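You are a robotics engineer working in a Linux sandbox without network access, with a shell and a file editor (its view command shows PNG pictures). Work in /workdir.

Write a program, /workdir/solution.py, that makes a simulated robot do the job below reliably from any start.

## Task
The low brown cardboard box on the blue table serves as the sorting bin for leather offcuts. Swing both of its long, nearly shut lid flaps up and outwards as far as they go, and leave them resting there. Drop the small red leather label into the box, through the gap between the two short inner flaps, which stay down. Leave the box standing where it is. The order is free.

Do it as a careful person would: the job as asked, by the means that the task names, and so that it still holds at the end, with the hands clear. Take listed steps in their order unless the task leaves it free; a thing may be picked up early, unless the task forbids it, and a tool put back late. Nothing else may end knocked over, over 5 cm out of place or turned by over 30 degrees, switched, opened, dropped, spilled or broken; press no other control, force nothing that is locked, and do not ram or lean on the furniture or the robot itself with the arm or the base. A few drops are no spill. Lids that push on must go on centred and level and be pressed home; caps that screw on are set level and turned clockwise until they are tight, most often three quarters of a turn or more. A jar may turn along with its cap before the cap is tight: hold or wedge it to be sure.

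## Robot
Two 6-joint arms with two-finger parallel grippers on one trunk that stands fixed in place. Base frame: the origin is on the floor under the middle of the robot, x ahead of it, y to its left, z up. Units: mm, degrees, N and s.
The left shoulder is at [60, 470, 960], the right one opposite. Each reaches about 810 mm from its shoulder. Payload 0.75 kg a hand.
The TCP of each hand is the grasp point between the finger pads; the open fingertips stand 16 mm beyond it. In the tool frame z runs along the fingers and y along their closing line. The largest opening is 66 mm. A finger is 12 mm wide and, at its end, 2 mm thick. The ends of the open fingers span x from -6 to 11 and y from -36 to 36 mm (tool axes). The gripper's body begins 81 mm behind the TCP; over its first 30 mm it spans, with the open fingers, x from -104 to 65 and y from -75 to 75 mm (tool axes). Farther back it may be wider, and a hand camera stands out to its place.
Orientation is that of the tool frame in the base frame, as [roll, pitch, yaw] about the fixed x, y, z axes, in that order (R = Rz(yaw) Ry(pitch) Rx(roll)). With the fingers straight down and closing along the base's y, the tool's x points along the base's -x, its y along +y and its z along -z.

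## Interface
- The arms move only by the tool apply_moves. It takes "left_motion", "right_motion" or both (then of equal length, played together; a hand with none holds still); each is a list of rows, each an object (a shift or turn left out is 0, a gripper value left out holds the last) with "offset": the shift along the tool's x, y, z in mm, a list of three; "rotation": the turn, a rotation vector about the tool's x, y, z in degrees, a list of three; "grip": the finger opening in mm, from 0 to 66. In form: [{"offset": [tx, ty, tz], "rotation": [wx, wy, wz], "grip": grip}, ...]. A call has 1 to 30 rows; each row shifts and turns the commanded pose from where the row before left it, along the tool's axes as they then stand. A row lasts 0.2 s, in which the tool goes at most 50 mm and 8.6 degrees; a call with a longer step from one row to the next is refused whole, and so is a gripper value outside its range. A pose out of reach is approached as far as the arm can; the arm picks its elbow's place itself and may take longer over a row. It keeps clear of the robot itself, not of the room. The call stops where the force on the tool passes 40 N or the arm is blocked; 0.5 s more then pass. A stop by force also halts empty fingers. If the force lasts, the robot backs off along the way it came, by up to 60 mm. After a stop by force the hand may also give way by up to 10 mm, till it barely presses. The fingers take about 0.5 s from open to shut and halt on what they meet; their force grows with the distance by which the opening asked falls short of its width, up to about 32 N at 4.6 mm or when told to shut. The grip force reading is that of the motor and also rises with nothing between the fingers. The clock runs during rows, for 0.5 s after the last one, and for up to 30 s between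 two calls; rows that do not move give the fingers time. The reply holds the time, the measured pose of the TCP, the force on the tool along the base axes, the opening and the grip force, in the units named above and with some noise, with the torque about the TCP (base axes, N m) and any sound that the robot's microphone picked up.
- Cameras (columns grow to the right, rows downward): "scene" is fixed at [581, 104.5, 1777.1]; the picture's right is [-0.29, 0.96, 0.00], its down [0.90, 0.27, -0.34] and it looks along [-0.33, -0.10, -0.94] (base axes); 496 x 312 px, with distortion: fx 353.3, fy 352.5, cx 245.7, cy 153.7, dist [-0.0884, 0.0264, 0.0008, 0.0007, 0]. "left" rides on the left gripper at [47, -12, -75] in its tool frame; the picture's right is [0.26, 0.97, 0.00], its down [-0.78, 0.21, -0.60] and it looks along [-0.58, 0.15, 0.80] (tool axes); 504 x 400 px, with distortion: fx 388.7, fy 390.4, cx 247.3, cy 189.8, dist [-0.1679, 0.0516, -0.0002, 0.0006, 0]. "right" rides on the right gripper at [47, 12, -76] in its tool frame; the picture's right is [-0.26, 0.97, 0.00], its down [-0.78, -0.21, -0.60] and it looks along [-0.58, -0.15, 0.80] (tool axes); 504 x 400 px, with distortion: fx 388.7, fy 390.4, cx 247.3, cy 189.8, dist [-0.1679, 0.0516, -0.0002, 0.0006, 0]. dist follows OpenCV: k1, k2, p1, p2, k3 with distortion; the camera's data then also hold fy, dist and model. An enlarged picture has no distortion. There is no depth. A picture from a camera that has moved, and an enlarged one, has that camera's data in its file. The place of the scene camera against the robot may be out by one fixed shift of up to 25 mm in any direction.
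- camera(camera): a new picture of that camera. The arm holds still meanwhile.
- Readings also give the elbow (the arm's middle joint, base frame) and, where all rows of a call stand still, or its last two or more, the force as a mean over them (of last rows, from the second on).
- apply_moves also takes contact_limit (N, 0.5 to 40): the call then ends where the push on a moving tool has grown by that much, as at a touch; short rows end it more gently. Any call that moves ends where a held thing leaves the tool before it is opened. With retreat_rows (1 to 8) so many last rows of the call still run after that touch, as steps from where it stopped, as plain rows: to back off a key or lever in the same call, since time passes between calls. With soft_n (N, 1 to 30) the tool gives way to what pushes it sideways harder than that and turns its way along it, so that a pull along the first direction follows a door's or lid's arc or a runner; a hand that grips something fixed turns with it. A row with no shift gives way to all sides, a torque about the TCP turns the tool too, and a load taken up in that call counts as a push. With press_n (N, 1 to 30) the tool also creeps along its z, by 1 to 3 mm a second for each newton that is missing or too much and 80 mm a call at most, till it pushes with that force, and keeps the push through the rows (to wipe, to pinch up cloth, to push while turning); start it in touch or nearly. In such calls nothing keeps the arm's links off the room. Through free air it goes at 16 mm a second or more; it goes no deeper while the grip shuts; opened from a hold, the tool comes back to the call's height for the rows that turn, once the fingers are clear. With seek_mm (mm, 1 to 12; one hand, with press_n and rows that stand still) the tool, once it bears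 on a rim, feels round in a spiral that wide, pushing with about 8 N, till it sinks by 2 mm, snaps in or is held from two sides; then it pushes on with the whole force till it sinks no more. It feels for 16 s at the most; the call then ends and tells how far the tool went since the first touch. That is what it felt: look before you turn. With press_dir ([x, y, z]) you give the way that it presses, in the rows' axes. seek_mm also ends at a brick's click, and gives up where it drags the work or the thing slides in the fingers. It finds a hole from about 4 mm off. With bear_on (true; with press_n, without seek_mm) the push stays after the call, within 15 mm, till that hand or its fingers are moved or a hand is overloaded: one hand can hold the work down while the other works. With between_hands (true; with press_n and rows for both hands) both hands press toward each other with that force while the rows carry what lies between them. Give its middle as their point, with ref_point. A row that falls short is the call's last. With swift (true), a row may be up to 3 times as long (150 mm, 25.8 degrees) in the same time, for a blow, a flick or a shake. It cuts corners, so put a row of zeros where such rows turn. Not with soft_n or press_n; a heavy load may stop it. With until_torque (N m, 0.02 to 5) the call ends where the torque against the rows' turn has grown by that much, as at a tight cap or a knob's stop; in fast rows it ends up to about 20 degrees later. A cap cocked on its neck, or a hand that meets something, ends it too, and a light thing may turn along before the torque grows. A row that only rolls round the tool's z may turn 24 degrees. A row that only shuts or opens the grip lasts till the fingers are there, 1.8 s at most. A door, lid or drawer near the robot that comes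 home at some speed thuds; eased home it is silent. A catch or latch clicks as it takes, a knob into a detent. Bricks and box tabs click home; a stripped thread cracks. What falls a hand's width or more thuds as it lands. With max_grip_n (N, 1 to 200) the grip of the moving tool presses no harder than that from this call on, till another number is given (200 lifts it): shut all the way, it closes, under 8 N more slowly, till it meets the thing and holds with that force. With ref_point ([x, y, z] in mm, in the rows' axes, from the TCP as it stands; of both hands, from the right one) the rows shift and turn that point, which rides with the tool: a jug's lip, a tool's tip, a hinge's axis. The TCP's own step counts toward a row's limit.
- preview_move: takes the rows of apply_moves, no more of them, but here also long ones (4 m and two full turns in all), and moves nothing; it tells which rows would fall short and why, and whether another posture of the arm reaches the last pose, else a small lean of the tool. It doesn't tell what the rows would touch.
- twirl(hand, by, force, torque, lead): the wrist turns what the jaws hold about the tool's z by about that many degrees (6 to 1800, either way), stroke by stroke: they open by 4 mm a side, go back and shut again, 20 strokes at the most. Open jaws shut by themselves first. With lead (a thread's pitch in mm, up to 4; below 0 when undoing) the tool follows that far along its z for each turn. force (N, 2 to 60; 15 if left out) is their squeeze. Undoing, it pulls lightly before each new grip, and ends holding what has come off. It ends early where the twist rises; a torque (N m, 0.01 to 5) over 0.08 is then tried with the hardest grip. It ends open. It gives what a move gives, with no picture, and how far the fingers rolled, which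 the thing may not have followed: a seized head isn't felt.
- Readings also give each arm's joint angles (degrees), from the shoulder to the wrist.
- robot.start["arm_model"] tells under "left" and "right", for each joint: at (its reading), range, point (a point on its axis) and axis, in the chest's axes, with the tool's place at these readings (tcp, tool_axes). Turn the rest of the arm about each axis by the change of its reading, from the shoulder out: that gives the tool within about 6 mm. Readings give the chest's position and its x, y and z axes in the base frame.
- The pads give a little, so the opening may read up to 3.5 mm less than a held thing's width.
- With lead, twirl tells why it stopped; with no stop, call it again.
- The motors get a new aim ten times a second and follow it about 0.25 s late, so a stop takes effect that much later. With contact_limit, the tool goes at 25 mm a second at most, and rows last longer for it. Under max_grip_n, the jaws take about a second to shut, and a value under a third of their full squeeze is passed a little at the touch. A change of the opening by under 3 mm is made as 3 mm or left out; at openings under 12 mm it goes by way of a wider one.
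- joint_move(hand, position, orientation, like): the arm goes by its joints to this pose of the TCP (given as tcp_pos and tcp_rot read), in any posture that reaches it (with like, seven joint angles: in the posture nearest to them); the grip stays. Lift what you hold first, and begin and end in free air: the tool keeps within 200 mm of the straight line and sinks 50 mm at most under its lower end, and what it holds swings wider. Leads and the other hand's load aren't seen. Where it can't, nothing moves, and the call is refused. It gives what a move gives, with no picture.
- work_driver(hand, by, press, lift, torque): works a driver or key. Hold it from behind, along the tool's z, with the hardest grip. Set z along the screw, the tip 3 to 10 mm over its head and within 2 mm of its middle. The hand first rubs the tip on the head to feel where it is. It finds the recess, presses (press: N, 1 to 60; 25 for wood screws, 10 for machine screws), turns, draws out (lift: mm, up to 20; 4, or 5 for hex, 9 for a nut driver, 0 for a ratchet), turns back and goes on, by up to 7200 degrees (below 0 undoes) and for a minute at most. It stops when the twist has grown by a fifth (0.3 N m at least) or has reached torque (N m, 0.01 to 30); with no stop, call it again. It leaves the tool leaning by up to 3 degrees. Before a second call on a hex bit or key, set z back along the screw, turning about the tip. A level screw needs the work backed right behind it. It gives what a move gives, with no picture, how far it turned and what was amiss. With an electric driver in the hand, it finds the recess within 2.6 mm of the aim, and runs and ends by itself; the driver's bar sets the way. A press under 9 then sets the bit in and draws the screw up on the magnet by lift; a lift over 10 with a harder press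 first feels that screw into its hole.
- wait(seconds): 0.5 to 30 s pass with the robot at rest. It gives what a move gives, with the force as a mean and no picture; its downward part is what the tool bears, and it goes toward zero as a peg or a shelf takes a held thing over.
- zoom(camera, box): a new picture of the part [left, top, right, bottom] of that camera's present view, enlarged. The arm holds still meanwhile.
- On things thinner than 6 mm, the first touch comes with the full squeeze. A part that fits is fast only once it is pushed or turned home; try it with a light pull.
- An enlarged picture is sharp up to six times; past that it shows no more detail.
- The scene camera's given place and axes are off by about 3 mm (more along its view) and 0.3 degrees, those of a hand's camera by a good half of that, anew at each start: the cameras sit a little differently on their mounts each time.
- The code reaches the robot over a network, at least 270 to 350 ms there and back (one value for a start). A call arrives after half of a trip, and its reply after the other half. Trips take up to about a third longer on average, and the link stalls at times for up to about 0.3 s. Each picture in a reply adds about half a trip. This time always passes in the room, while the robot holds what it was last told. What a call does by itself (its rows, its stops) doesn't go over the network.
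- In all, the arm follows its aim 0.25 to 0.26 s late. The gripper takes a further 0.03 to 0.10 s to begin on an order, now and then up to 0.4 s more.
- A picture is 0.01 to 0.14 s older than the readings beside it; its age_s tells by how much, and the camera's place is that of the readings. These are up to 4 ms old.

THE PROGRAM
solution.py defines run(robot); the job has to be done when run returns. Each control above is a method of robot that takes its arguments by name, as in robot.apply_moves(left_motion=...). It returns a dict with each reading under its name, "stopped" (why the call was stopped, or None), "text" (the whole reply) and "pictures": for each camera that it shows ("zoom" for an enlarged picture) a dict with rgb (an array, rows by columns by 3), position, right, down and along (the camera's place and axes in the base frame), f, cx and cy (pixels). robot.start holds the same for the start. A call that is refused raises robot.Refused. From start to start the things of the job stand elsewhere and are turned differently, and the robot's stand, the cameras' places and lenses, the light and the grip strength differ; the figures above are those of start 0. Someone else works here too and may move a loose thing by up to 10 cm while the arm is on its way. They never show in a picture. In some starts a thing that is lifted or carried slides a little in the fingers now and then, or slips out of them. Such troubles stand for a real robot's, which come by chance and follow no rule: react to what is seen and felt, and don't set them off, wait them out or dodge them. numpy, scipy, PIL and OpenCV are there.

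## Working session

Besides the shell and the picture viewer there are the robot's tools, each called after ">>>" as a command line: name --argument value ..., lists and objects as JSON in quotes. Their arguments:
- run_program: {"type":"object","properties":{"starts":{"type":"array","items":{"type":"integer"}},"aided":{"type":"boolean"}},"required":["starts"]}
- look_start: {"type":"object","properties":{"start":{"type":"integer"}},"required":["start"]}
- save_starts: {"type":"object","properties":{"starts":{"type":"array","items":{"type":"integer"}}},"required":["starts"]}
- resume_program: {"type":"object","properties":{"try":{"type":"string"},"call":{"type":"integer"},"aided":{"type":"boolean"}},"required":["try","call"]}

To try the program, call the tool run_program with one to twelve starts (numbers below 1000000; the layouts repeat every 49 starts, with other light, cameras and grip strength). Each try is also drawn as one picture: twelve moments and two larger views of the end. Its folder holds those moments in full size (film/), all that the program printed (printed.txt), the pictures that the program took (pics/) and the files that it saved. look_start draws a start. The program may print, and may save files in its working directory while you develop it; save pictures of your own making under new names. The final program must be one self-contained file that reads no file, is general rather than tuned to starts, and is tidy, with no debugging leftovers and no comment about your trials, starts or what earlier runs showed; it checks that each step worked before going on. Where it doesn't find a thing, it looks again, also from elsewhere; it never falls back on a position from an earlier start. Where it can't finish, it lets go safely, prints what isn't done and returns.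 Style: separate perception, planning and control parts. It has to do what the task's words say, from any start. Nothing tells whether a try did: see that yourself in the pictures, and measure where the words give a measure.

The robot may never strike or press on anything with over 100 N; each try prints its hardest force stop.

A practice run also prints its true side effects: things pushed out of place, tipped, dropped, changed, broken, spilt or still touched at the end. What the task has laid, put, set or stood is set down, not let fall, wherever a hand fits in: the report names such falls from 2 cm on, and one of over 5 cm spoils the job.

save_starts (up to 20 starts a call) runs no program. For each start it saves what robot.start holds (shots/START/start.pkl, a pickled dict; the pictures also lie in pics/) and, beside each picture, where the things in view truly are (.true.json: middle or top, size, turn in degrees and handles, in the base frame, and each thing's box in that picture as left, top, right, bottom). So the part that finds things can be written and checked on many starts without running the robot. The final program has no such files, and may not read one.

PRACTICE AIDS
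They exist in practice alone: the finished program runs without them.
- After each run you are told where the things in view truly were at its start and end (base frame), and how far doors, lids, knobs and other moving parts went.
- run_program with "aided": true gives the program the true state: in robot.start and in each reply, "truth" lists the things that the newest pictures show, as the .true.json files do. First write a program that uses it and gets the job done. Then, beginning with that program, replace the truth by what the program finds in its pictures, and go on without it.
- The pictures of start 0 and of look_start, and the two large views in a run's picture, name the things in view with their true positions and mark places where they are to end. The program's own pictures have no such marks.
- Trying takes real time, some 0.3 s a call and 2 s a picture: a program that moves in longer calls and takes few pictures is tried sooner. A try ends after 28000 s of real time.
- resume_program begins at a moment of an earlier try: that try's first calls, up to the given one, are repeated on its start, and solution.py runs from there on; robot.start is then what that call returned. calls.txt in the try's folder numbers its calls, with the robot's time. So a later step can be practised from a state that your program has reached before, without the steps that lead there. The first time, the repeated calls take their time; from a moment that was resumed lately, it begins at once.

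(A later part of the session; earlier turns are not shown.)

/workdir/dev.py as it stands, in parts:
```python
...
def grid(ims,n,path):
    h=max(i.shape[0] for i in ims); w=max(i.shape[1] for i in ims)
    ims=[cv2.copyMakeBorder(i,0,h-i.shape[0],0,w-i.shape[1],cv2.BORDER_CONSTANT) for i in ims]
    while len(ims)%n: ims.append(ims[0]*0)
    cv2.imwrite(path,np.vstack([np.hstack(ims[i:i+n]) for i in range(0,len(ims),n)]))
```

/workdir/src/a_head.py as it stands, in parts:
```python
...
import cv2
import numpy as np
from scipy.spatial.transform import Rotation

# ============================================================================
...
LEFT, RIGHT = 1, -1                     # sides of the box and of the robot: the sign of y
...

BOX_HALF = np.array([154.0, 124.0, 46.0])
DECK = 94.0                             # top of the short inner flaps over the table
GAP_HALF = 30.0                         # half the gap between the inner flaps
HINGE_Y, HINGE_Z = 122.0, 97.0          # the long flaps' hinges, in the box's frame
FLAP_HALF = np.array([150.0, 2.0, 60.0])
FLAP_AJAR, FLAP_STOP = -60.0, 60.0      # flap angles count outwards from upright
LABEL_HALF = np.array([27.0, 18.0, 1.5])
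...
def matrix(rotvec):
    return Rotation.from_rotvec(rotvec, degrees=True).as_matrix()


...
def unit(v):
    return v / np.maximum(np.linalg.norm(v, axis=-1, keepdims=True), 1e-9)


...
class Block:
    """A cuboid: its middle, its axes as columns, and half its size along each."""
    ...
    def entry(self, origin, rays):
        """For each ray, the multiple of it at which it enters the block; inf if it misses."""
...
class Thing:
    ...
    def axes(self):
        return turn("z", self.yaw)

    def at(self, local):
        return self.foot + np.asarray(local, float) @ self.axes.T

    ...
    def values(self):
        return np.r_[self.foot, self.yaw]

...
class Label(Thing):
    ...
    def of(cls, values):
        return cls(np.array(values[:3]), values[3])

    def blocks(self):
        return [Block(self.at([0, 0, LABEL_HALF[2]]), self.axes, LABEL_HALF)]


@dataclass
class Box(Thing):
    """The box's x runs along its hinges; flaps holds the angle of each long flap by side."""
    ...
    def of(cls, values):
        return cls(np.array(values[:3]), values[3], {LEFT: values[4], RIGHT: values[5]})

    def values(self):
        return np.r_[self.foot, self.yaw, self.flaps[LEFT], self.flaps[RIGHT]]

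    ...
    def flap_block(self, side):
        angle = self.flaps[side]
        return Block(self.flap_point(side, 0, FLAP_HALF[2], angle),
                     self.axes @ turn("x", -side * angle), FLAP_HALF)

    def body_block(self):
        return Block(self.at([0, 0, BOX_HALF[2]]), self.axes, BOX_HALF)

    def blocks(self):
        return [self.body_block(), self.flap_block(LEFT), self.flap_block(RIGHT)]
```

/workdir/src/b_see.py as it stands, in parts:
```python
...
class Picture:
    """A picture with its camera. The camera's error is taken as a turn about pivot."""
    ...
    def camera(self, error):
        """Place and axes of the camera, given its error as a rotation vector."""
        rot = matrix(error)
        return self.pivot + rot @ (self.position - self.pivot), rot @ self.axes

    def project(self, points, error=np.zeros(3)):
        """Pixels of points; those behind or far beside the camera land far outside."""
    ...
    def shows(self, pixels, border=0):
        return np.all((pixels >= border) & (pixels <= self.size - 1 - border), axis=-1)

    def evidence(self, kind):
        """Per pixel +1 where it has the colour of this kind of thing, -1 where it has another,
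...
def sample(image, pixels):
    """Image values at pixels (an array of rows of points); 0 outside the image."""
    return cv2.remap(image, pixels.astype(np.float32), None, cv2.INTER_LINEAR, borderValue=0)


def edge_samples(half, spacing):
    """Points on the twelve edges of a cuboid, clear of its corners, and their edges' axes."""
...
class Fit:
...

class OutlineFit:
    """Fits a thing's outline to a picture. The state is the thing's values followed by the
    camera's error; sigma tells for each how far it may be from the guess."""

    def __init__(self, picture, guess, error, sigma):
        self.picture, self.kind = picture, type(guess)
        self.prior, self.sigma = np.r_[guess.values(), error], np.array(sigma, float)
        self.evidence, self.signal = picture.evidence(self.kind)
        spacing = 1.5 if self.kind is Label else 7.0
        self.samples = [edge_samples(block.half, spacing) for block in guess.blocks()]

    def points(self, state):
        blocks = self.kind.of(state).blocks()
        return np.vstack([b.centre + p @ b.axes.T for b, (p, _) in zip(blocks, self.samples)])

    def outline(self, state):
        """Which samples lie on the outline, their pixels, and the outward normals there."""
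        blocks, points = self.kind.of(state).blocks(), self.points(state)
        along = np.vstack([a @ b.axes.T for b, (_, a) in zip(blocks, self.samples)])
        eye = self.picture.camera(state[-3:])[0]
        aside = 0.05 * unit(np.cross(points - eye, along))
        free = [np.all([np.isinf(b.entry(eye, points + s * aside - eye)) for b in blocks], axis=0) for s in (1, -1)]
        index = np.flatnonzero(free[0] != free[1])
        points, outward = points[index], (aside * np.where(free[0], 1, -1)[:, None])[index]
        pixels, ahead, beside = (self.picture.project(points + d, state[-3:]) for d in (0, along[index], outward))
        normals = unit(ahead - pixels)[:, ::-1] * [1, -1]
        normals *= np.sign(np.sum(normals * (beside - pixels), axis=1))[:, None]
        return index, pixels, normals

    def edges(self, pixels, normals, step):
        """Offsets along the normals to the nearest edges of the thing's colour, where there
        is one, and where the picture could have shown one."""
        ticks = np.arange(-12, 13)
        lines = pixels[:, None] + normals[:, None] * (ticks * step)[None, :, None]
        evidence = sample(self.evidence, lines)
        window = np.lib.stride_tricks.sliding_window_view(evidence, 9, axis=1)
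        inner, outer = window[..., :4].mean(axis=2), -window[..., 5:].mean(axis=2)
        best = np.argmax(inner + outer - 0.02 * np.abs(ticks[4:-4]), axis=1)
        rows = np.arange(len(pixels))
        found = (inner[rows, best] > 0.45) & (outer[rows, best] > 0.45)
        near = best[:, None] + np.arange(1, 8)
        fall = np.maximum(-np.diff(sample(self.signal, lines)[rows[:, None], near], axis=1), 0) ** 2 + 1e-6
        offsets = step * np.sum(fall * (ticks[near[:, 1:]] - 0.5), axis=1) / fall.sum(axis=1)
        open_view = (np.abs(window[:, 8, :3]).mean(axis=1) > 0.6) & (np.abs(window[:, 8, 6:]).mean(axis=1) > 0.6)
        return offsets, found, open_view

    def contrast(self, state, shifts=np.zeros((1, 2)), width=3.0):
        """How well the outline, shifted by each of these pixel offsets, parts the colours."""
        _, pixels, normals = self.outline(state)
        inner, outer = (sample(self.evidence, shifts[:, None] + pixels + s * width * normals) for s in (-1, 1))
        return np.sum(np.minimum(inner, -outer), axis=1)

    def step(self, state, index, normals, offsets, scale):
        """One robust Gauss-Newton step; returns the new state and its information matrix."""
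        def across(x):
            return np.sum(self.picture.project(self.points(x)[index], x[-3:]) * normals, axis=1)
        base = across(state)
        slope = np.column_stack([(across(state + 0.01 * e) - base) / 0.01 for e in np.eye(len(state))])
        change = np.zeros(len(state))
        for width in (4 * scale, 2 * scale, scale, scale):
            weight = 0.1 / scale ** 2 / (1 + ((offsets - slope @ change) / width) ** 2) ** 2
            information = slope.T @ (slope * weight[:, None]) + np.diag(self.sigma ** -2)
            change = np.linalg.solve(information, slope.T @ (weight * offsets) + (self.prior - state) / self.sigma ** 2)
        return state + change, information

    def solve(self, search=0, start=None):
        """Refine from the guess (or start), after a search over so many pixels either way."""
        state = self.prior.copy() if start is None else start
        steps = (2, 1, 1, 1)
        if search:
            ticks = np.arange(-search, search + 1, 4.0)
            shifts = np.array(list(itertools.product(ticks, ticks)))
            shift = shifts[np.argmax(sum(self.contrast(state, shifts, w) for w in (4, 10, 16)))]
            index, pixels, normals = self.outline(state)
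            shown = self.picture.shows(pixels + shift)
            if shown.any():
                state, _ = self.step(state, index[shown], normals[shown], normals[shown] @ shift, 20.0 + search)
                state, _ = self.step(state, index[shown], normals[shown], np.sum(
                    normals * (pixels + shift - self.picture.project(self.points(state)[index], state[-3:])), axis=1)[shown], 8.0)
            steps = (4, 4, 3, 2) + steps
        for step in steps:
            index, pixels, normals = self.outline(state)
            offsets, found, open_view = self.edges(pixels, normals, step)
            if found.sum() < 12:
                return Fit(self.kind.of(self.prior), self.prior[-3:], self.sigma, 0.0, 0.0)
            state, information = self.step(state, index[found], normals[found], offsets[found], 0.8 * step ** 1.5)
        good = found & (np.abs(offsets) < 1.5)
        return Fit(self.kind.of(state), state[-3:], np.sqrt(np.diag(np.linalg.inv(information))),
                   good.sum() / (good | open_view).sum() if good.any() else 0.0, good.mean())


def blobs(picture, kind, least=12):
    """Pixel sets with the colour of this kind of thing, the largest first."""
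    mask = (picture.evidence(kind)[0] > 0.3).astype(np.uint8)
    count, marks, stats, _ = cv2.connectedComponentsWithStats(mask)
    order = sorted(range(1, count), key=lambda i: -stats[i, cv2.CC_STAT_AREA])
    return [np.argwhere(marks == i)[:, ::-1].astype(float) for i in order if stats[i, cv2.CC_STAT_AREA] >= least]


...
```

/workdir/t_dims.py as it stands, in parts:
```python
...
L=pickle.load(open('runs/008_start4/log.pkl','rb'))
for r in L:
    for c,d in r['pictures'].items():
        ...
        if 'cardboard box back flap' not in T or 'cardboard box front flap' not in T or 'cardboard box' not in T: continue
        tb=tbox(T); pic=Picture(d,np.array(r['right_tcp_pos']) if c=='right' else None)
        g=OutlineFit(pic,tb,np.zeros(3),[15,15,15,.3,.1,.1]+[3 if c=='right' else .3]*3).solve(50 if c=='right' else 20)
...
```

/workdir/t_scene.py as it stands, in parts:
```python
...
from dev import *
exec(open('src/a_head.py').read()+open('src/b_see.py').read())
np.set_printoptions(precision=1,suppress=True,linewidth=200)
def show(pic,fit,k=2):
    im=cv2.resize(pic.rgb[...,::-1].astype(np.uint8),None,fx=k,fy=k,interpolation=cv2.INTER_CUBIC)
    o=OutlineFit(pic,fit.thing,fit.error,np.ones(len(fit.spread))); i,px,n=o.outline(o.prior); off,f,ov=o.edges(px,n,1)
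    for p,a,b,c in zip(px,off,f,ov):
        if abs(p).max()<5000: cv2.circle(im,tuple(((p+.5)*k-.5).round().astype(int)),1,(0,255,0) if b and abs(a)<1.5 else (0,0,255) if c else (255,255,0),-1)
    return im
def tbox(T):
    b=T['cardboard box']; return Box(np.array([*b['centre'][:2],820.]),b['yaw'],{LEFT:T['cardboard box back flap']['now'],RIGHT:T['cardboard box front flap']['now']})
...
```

```bash
cd /workdir; sed -i "s/^for r in L:/for r in L:\n    tcp=np.array(r['right_tcp_pos']) if 'right_tcp_pos' in r else tcp/; s/Picture(d,np.array(r\['right_tcp_pos'\]) if/Picture(d,tcp if/" t_dims.py; python3 t_dims.py; python3 - <<'E'
import pickle
L=pickle.load(open('/workdir/runs/008_start4/log.pkl','rb')); print(L[1].keys(),L[1]['text'])
E
```

```text
None right [ 7.7 -4.9  4.5] [ 3.3  0.3 -0.2] [1.8 2.1 1.5] 0.98 0.64
None right [-0.6  1.  -2.7] [ 3.5 -0.8 -1.8] [4.6 2.7 2.9] 0.97 0.42
None right [-0.5  0.3 -2.3] [ 3.3 -0.7 -2.1] [4.3 1.9 1.8] 0.99 0.47
None right [-0.2 -0.2 -1.2] [ 3.2 -0.7 -2.4] [4.3 1.5 1.2] 0.96 0.36
None right [ 0.9  0.2 -4.6] [ 3.3 -0.3 -2.2] [11.1  1.9  6.1] 0.80 0.30
None right [-3.8  1.6 -2.1] [ 2.7 -0.1 -2.4] [6.5 3.8 7.3] 0.82 0.21
None right [-2.1  8.9 -5. ] [ 1.2  0.9 -3.3] [14.6  5.9  7.2] 0.97 0.12
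None right [ 5.6 -4.4  1.4] [ 3.3  1.  -0.2] [1.3 2.5 3. ] 0.71 0.35
None scene [ 6.6 -6.3  2.6] [0.1 0.  0.1] [4.9 4.8 3.6] 1.00 0.86
None zoom [ 8.  -6.3  3.1] [0.1 0.  0.2] [4.3 4.6 2.6] 1.00 0.81
None right [ 6.7 -4.   3. ] [ 3.3  0.7 -0. ] [3.8 3.1 5.8] 0.69 0.33
None right [-0.9 -1.3  6.6] [2.6 1.1 0.3] [10.1  2.8  4.4] 1.00 0.23
None right [-0.2 -0.6  7.2] [ 2.6  1.  -0. ] [8.4 2.5 3.4] 0.99 0.23
None right [1.  2.4 9.7] [2.4 0.4 0.2] [9.8 1.8 2.6] 0.79 0.17
None right [-1.9 -0.7  8. ] [ 2.7  0.4 -0.2] [8.8 0.9 3.2] 0.73 0.17
None right [ 1.9 -1.5  4.7] [ 3.3  0.  -0.3] [12.9  1.8  9.4] 0.69 0.15
None right [-0.2 -2.2  0.8] [ 2.1 -0.6 -1. ] [14.6  3.1  8.8] 0.93 0.13
None right [ 5.6 -1.9  4.8] [3.4 0.5 0.3] [2.7 6.5 7. ] 0.59 0.24
None scene [ 6.3 -6.2  4.3] [ 0.1 -0.   0.1] [4.6 4.8 3.3] 1.00 0.90
None zoom [ 7.7 -6.   4.7] [ 0.1 -0.   0.1] [3.9 4.6 2.5] 0.99 0.86
46
[94.25, 122.88, 98.61, 150.69, 1.39, 121.49] 0.443 -0.026 [ 3.3 -0.3  2.9]
[94.83, 123.2, 98.87, 151.0, 1.3, 121.9] 0.354 0.007 [ 4.  -0.2  0.7]
[94.85, 123.32, 98.79, 151.12, 1.3, 122.03] 0.338 0.013 [ 4.  -0.2 -0.2]
[94.81, 123.42, 98.59, 151.27, 1.33, 122.09] 0.334 0.016 [ 3.9 -0.2 -0.5]
[94.77, 123.48, 98.41, 151.38, 1.38, 122.13] 0.334 0.016 [ 3.7 -0.2 -0.7]
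[94.75, 123.5, 98.35, 151.42, 1.39, 122.14] 0.337 0.016 [ 3.6 -0.2 -0.8]
dict_keys(['stopped', 'text', 'taken', 'truth', 'pictures']) taken
```

```bash
cd /workdir; python3 - <<'E'
s=open('src/a_head.py').read()
s=s.replace("BOX_HALF = np.array([154.0, 124.0, 46.0])","BOX_HALF = np.array([154.0, 124.0, 47.0])")
s=s.replace("122.0, 97.0 ","123.0, 98.0 ").replace("[150.0, 2.0, 60.0]","[151.3, 1.5, 61.0]")
s=s.replace('''        return [Block(self.at([0, 0, LABEL_HALF[2]]), self.axes, LABEL_HALF)]
''','''        return [Block(self.at([0, 0, LABEL_HALF[2]]), self.axes, LABEL_HALF)]

    def rims(self):
        return np.zeros((3, 0, 3))
''')
s=s.replace('''        return [self.body_block(), self.flap_block(LEFT), self.flap_block(RIGHT)]
''','''        return [self.body_block(), self.flap_block(LEFT), self.flap_block(RIGHT)]

    def rims(self):
        """Edges of lit faces that show within the outline: points, directions, outward normals."""
        t, (x, y, _) = np.linspace(-0.95, 0.95, 30)[:, None], self.axes.T
        lines = [(self.at([s * GAP_HALF, 0, DECK]), y * BOX_HALF[1], -s * x) for s in (1, -1)]
        for side in (LEFT, RIGHT):
            flap = self.flap_block(side)
            length, thickness, width = (flap.axes * flap.half).T
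            face = flap.centre + side * thickness
            lines += [(face + width, length, unit(width)), (face - length, width, -x)]
        return np.concatenate([np.broadcast_arrays(middle + t * half, unit(half), out)
                               for middle, half, out in lines], axis=1)
''')
open('src/a_head.py','w').write(s)

s=open('src/b_see.py').read()
a=s.index("class OutlineFit:"); b=s.index("def blobs(")
s=s[:a]+'''class OutlineFit:
    """Fits a thing's edges to a picture. The state is the thing's values followed by the
    camera's error; sigma tells for each how far it may be from the guess."""

    TICKS = np.arange(-12, 13)

    def __init__(self, picture, guess, error, sigma):
        self.picture, self.kind = picture, type(guess)
        self.prior, self.sigma = np.r_[guess.values(), error], np.array(sigma, float)
        self.evidence, self.signal = picture.evidence(self.kind)
        self.light = cv2.GaussianBlur(picture.rgb.mean(axis=2), (0, 0), 0.7)
        spacing = 1.5 if self.kind is Label else 7.0
        self.samples = [edge_samples(block.half, spacing) for block in guess.blocks()]

    def points(self, state):
        """All sample points: those of the blocks' edges, then those of the rims."""
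        thing = self.kind.of(state)
        edges = [b.centre + p @ b.axes.T for b, (p, _) in zip(thing.blocks(), self.samples)]
        return np.vstack(edges + [thing.rims()[0]])

    def lines(self, state, index, along, outward):
        """Indices, pixels and outward normals in the picture of these sample points."""
        points = self.points(state)[index]
        pixels, ahead, beside = (self.picture.project(points + d, state[-3:]) for d in (0, along, outward))
        normals = unit(ahead - pixels)[:, ::-1] * [1, -1]
        return index, pixels, normals * np.sign(np.sum(normals * (beside - pixels), axis=1))[:, None]

    def outline(self, state):
        """Search lines at the points that have the background on one side."""
        blocks, eye = self.kind.of(state).blocks(), self.picture.camera(state[-3:])[0]
        along = np.vstack([a @ b.axes.T for b, (_, a) in zip(blocks, self.samples)])
        rays = self.points(state)[:len(along)] - eye
        aside = 0.05 * unit(np.cross(rays, along))
        free = [np.all([np.isinf(b.entry(eye, rays + s * aside)) for b in blocks], axis=0) for s in (1, -1)]
        index = np.flatnonzero(free[0] != free[1])
        return self.lines(state, index, along[index], (aside * np.where(free[0], 1, -1)[:, None])[index])

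    def rims(self, state):
        """Search lines at the rim points in view that have more of the thing behind them."""
        thing, eye = self.kind.of(state), self.picture.camera(state[-3:])[0]
        points, along, outward = thing.rims()
        inside, beyond = (np.min([b.entry(eye, points + d * outward - eye) for b in thing.blocks()], axis=0)
                          for d in (-3, 8))
        index = np.flatnonzero((np.abs(inside - 1) < 1e-3) & (beyond > 0.999) & np.isfinite(beyond))
        first = sum(len(p) for p, _ in self.samples)
        return self.lines(state, first + index, along[index], outward[index])

    def profiles(self, image, pixels, normals, step):
        return sample(image, pixels[:, None] + normals[:, None] * (self.TICKS * step)[None, :, None])

    def steepest(self, profiles, best):
        """Where the profiles fall, near the ticks best + 4."""
        near = best[:, None] + np.arange(1, 8)
        fall = np.maximum(-np.diff(np.take_along_axis(profiles, near, axis=1), axis=1), 0) ** 2 + 1e-6
        return np.sum(fall * (self.TICKS[near[:, 1:]] - 0.5), axis=1) / fall.sum(axis=1)

    def colour_edges(self, pixels, normals, step):
        """Offsets along the normals to the nearest edges of the thing's colour, where there
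        is one, and where the picture could have shown one."""
        window = sliding_window_view(self.profiles(self.evidence, pixels, normals, step), 9, axis=1)
        inner, outer = window[..., :4].mean(axis=2), -window[..., 5:].mean(axis=2)
        best = np.argmax(inner + outer - 0.02 * np.abs(self.TICKS[4:-4]), axis=1)
        found = np.minimum(inner, outer)[np.arange(len(best)), best] > 0.45
        offsets = step * self.steepest(self.profiles(self.signal, pixels, normals, step), best)
        open_view = (np.abs(window[:, 8, :3]).mean(axis=1) > 0.6) & (np.abs(window[:, 8, 6:]).mean(axis=1) > 0.6)
        return offsets, found, open_view

    def shade_edges(self, pixels, normals, step):
        """Offsets along the normals to where a face of the thing's colour drops into shade."""
        light = self.profiles(self.light, pixels, normals, step)
        window = sliding_window_view(light, 9, axis=1)
        drop = window[..., 2:4].mean(axis=2) - window[..., 5:7].mean(axis=2)
        best = np.argmax(drop * (1 - 0.04 * np.abs(self.TICKS[4:-4])), axis=1)
        rows = np.arange(len(best))
        found = drop[rows, best] > 0.12 * window[rows, best, 1] + 2
        found &= self.profiles(self.evidence, pixels, normals, step)[rows, best] > 0.5
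        return step * self.steepest(light, best), found & self.picture.shows(pixels, 12 * step)

    def contrast(self, state, shifts, width):
        """How well the outline, shifted by each of these pixel offsets, parts the colours."""
        _, pixels, normals = self.outline(state)
        inner, outer = (sample(self.evidence, shifts[:, None] + pixels + s * width * normals) for s in (-1, 1))
        return np.sum(np.minimum(inner, -outer), axis=1)

    def step(self, state, index, normals, offsets, scale):
        """One robust Gauss-Newton step; returns the new state and its information matrix."""
        def across(x):
            return np.sum(self.picture.project(self.points(x)[index], x[-3:]) * normals, axis=1)
        base = across(state)
        slope = np.column_stack([(across(state + 0.01 * e) - base) / 0.01 for e in np.eye(len(state))])
        change = np.zeros(len(state))
        for width in (4 * scale, 2 * scale, scale, scale):
            weight = 0.15 / scale ** 2 / (1 + ((offsets - slope @ change) / (1.5 * width)) ** 2) ** 2
            information = slope.T @ (slope * weight[:, None]) + np.diag(self.sigma ** -2)
            pull = slope.T @ (weight * offsets) + (self.prior - state) / self.sigma ** 2
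            change = np.linalg.solve(information, pull)
        return state + change, information

    def slide(self, state, reach):
        """The state that moves the outline, within reach pixels, to where it fits best."""
        ticks = np.arange(-reach, reach + 1, 4.0)
        shifts = np.array(list(itertools.product(ticks, ticks)))
        shift = shifts[np.argmax(sum(self.contrast(state, shifts, w) for w in (4, 10, 16)))]
        index, pixels, normals = self.outline(state)
        shown = self.picture.shows(pixels + shift)
        index, goals, normals = index[shown], pixels[shown] + shift, normals[shown]
        for scale in (reach, 4.0):
            now = self.picture.project(self.points(state)[index], state[-3:])
            state, _ = self.step(state, index, normals, np.sum(normals * (goals - now), axis=1), scale)
        return state

    def solve(self, reach=0):
        """Refine the guess, after a search over reach pixels either way."""
        state = self.slide(self.prior, reach) if reach else self.prior
        for step in (4, 4, 3, 2, 2, 1, 1, 1) if reach else (2, 2, 1, 1, 1):
            index, pixels, normals = self.outline(state)
            offsets, found, open_view = self.colour_edges(pixels, normals, step)
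            if found.sum() < 12:
                return Fit(self.kind.of(self.prior), self.prior[-3:], self.sigma, 0.0, 0.0)
            matches = [(index[found], normals[found], offsets[found])]
            if step <= 2:
                rim_index, rim_pixels, rim_normals = self.rims(state)
                rim_offsets, use = self.shade_edges(rim_pixels, rim_normals, step)
                matches.append((rim_index[use], rim_normals[use], rim_offsets[use]))
            state, information = self.step(state, *map(np.concatenate, zip(*matches)), 0.7 * step ** 1.5)
        good = found & (np.abs(offsets) < 2.0)
        return Fit(self.kind.of(state), state[-3:], np.sqrt(np.diag(np.linalg.inv(information))),
                   good.sum() / max((good | open_view).sum(), 1), good.mean())


'''+s[b:]
s=s.replace('''    return cv2.remap(image, pixels.astype(np.float32), None, cv2.INTER_LINEAR, borderValue=0)''','''    if pixels.size == 0:
        return np.zeros(pixels.shape[:2])
    return cv2.remap(image, pixels.astype(np.float32), None, cv2.INTER_LINEAR, borderValue=0)''')
open('src/b_see.py','w').write(s)
s=open('src/a_head.py').read()
s=s.replace("import numpy as np\n","import numpy as np\nfrom numpy.lib.stride_tricks import sliding_window_view\n")
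open('src/a_head.py','w').write(s)
s=open('t_scene.py').read()
s=s.replace("o.edges(px,n,1)\n","o.colour_edges(px,n,1)\n    i2,px2,n2=o.rims(o.prior); off2,f2=o.shade_edges(px2,n2,1); px=np.vstack([px,px2]); off=np.r_[off,off2]; f=np.r_[f,f2]; ov=np.r_[ov,f2]\n")
open('t_scene.py','w').write(s)
E
cat > t_close.py <<'E'
from t_scene import *
L=pickle.load(open('runs/008_start4/log.pkl','rb')); ims=[]
for r in L:
    tcp=np.array(r['right_tcp_pos']) if 'right_tcp_pos' in r else tcp
    for c,d in r['pictures'].items():
        T={t['name']:t for t in r['truth']}
        if c=='scene': continue
        tb=tbox(T); pic=Picture(d,tcp if c=='right' else None)
        o=OutlineFit(pic,tb,np.zeros(3),[15,15,15,.3,1,1]+[3 if c=='right' else .3]*3); g=o.solve(50 if c=='right' else 20)
        x=np.r_[g.thing.values(),g.error]; i,px,n=o.rims(x); off,f=o.shade_edges(px,n,1); k=(i-sum(len(p) for p,_ in o.samples))//30
        print(c,(g.thing.values()-tb.values()),g.error,g.spread[:6],'%.2f %.2f'%(g.support,g.seen),[np.median(off[f&(k==j)]).round(1).item() if (f&(k==j)).sum()>3 else None for j in range(6)])
        ims.append(show(pic,g,1))
grid([ims[i] for i in (0,1,2,7,8,10,11,16,17)],3,'tmp/a.png')
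E
python3 t_close.py
```

```text
right [ 7.  -4.7  1.9  0.   0.2  0.3] [ 3.3  0.5 -0.2] [0.3 1.3 0.7 0.3 0.3 0.3] 0.99 0.65 [-0.0, 0.7, 0.1, 0.1, 0.2, 0.2]
right [-0.7 -0.3 -4.2  0.   0.1  0.4] [ 3.3 -0.9 -2.1] [0.8 0.7 1.4 0.3 0.2 0.4] 0.98 0.43 [-0.1, -0.1, 0.1, None, 0.1, None]
right [-1.   0.1 -4.   0.   0.1  0.4] [ 3.3 -0.6 -2.2] [0.5 0.6 0.8 0.3 0.2 0.3] 1.00 0.48 [-0.4, -0.2, 0.2, None, 0.5, None]
right [-0.8 -0.  -3.1  0.   0.   0.3] [ 3.2 -0.7 -2.5] [1.7 0.6 1.2 0.3 0.4 0.4] 0.95 0.36 [0.2, None, 0.4, None, None, None]
right [-2.3 -0.5 -4.4  0.   0.2  0. ] [ 3.1 -0.2 -2.1] [1.  1.8 4.5 0.3 0.6 1. ] 0.80 0.29 [None, 0.1, 0.2, None, None, None]
right [-5.  -0.5 -2.5  0.   0.1  0. ] [ 2.8 -0.4 -2.5] [5.9 4.3 6.7 0.3 0.8 1. ] 0.81 0.20 [None, None, None, None, None, None]
right [-2.4  6.6 -7.1  0.   0.3  0. ] [ 1.6  0.8 -3.4] [14.6  6.   7.2  0.3  0.9  1. ] 0.97 0.12 [None, None, None, None, None, None]
right [ 7.4 -3.   2.1  0.   0.   0.3] [3.2 0.5 0.2] [0.4 1.4 1.2 0.3 0.9 0.3] 0.71 0.35 [0.3, 0.3, None, None, -0.1, 0.1]
zoom [ 3.6 -9.6 -2.2 -0.1 -0.6  0.2] [-0.1  0.2  0.1] [3.6 4.5 2.3 0.2 0.7 0.4] 1.00 0.81 [0.1, -0.3, None, None, 0.0, None]
right [ 7.1 -3.3  2.4  0.   0.1  0.3] [3.2 0.5 0.2] [0.5 1.4 1.3 0.3 0.9 0.3] 0.69 0.34 [0.4, 0.4, None, None, -0.1, 0.2]
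right [ 3.9  0.8  5.5 -0.   0.   0.4] [3.1 0.4 1. ] [1.1 1.6 2.7 0.3 1.  0.4] 1.00 0.23 [0.1, None, None, None, 0.3, None]
right [ 3.9  0.9  5.9 -0.   0.   0.5] [3.1 0.4 0.5] [0.7 1.1 1.7 0.3 1.  0.4] 1.00 0.24 [-0.4, -0.0, None, None, 0.1, None]
right [4.3 1.2 6.6 0.  0.  0.2] [ 3.   0.5 -0.1] [1.3 0.9 1.1 0.3 1.  0.5] 0.76 0.17 [-0.2, None, None, None, -0.1, None]
right [-1.3 -0.8  5.9  0.   0.  -0.2] [ 2.6  0.3 -0.1] [6.6 1.3 2.5 0.3 1.  0.8] 0.70 0.16 [None, None, None, None, None, None]
right [-9.  -0.5 19.1 -0.   0.   0. ] [ 0.2 -2.4 -0.8] [2.5 2.4 1.8 0.3 1.  1. ] 0.30 0.07 [None, None, None, None, None, None]
right [-0.   0.4 -0.6  0.   0.  -0.3] [ 2.3 -0.7 -0.9] [14.6  3.2  8.8  0.3  1.   0.9] 0.90 0.12 [None, None, None, None, None, None]
right [ 6.5 -5.6  1.7  0.   0.   0.3] [ 3.1  0.5 -0.1] [0.9 3.2 1.9 0.3 0.9 0.6] 0.39 0.19 [0.1, 0.1, None, None, None, None]
zoom [ 3.3 -9.4 -2.7 -0.1 -0.9 -0. ] [-0.1  0.2  0.1] [3.2 4.6 2.2 0.2 0.7 0.9] 1.00 0.86 [0.0, -0.3, None, None, None, None]
```

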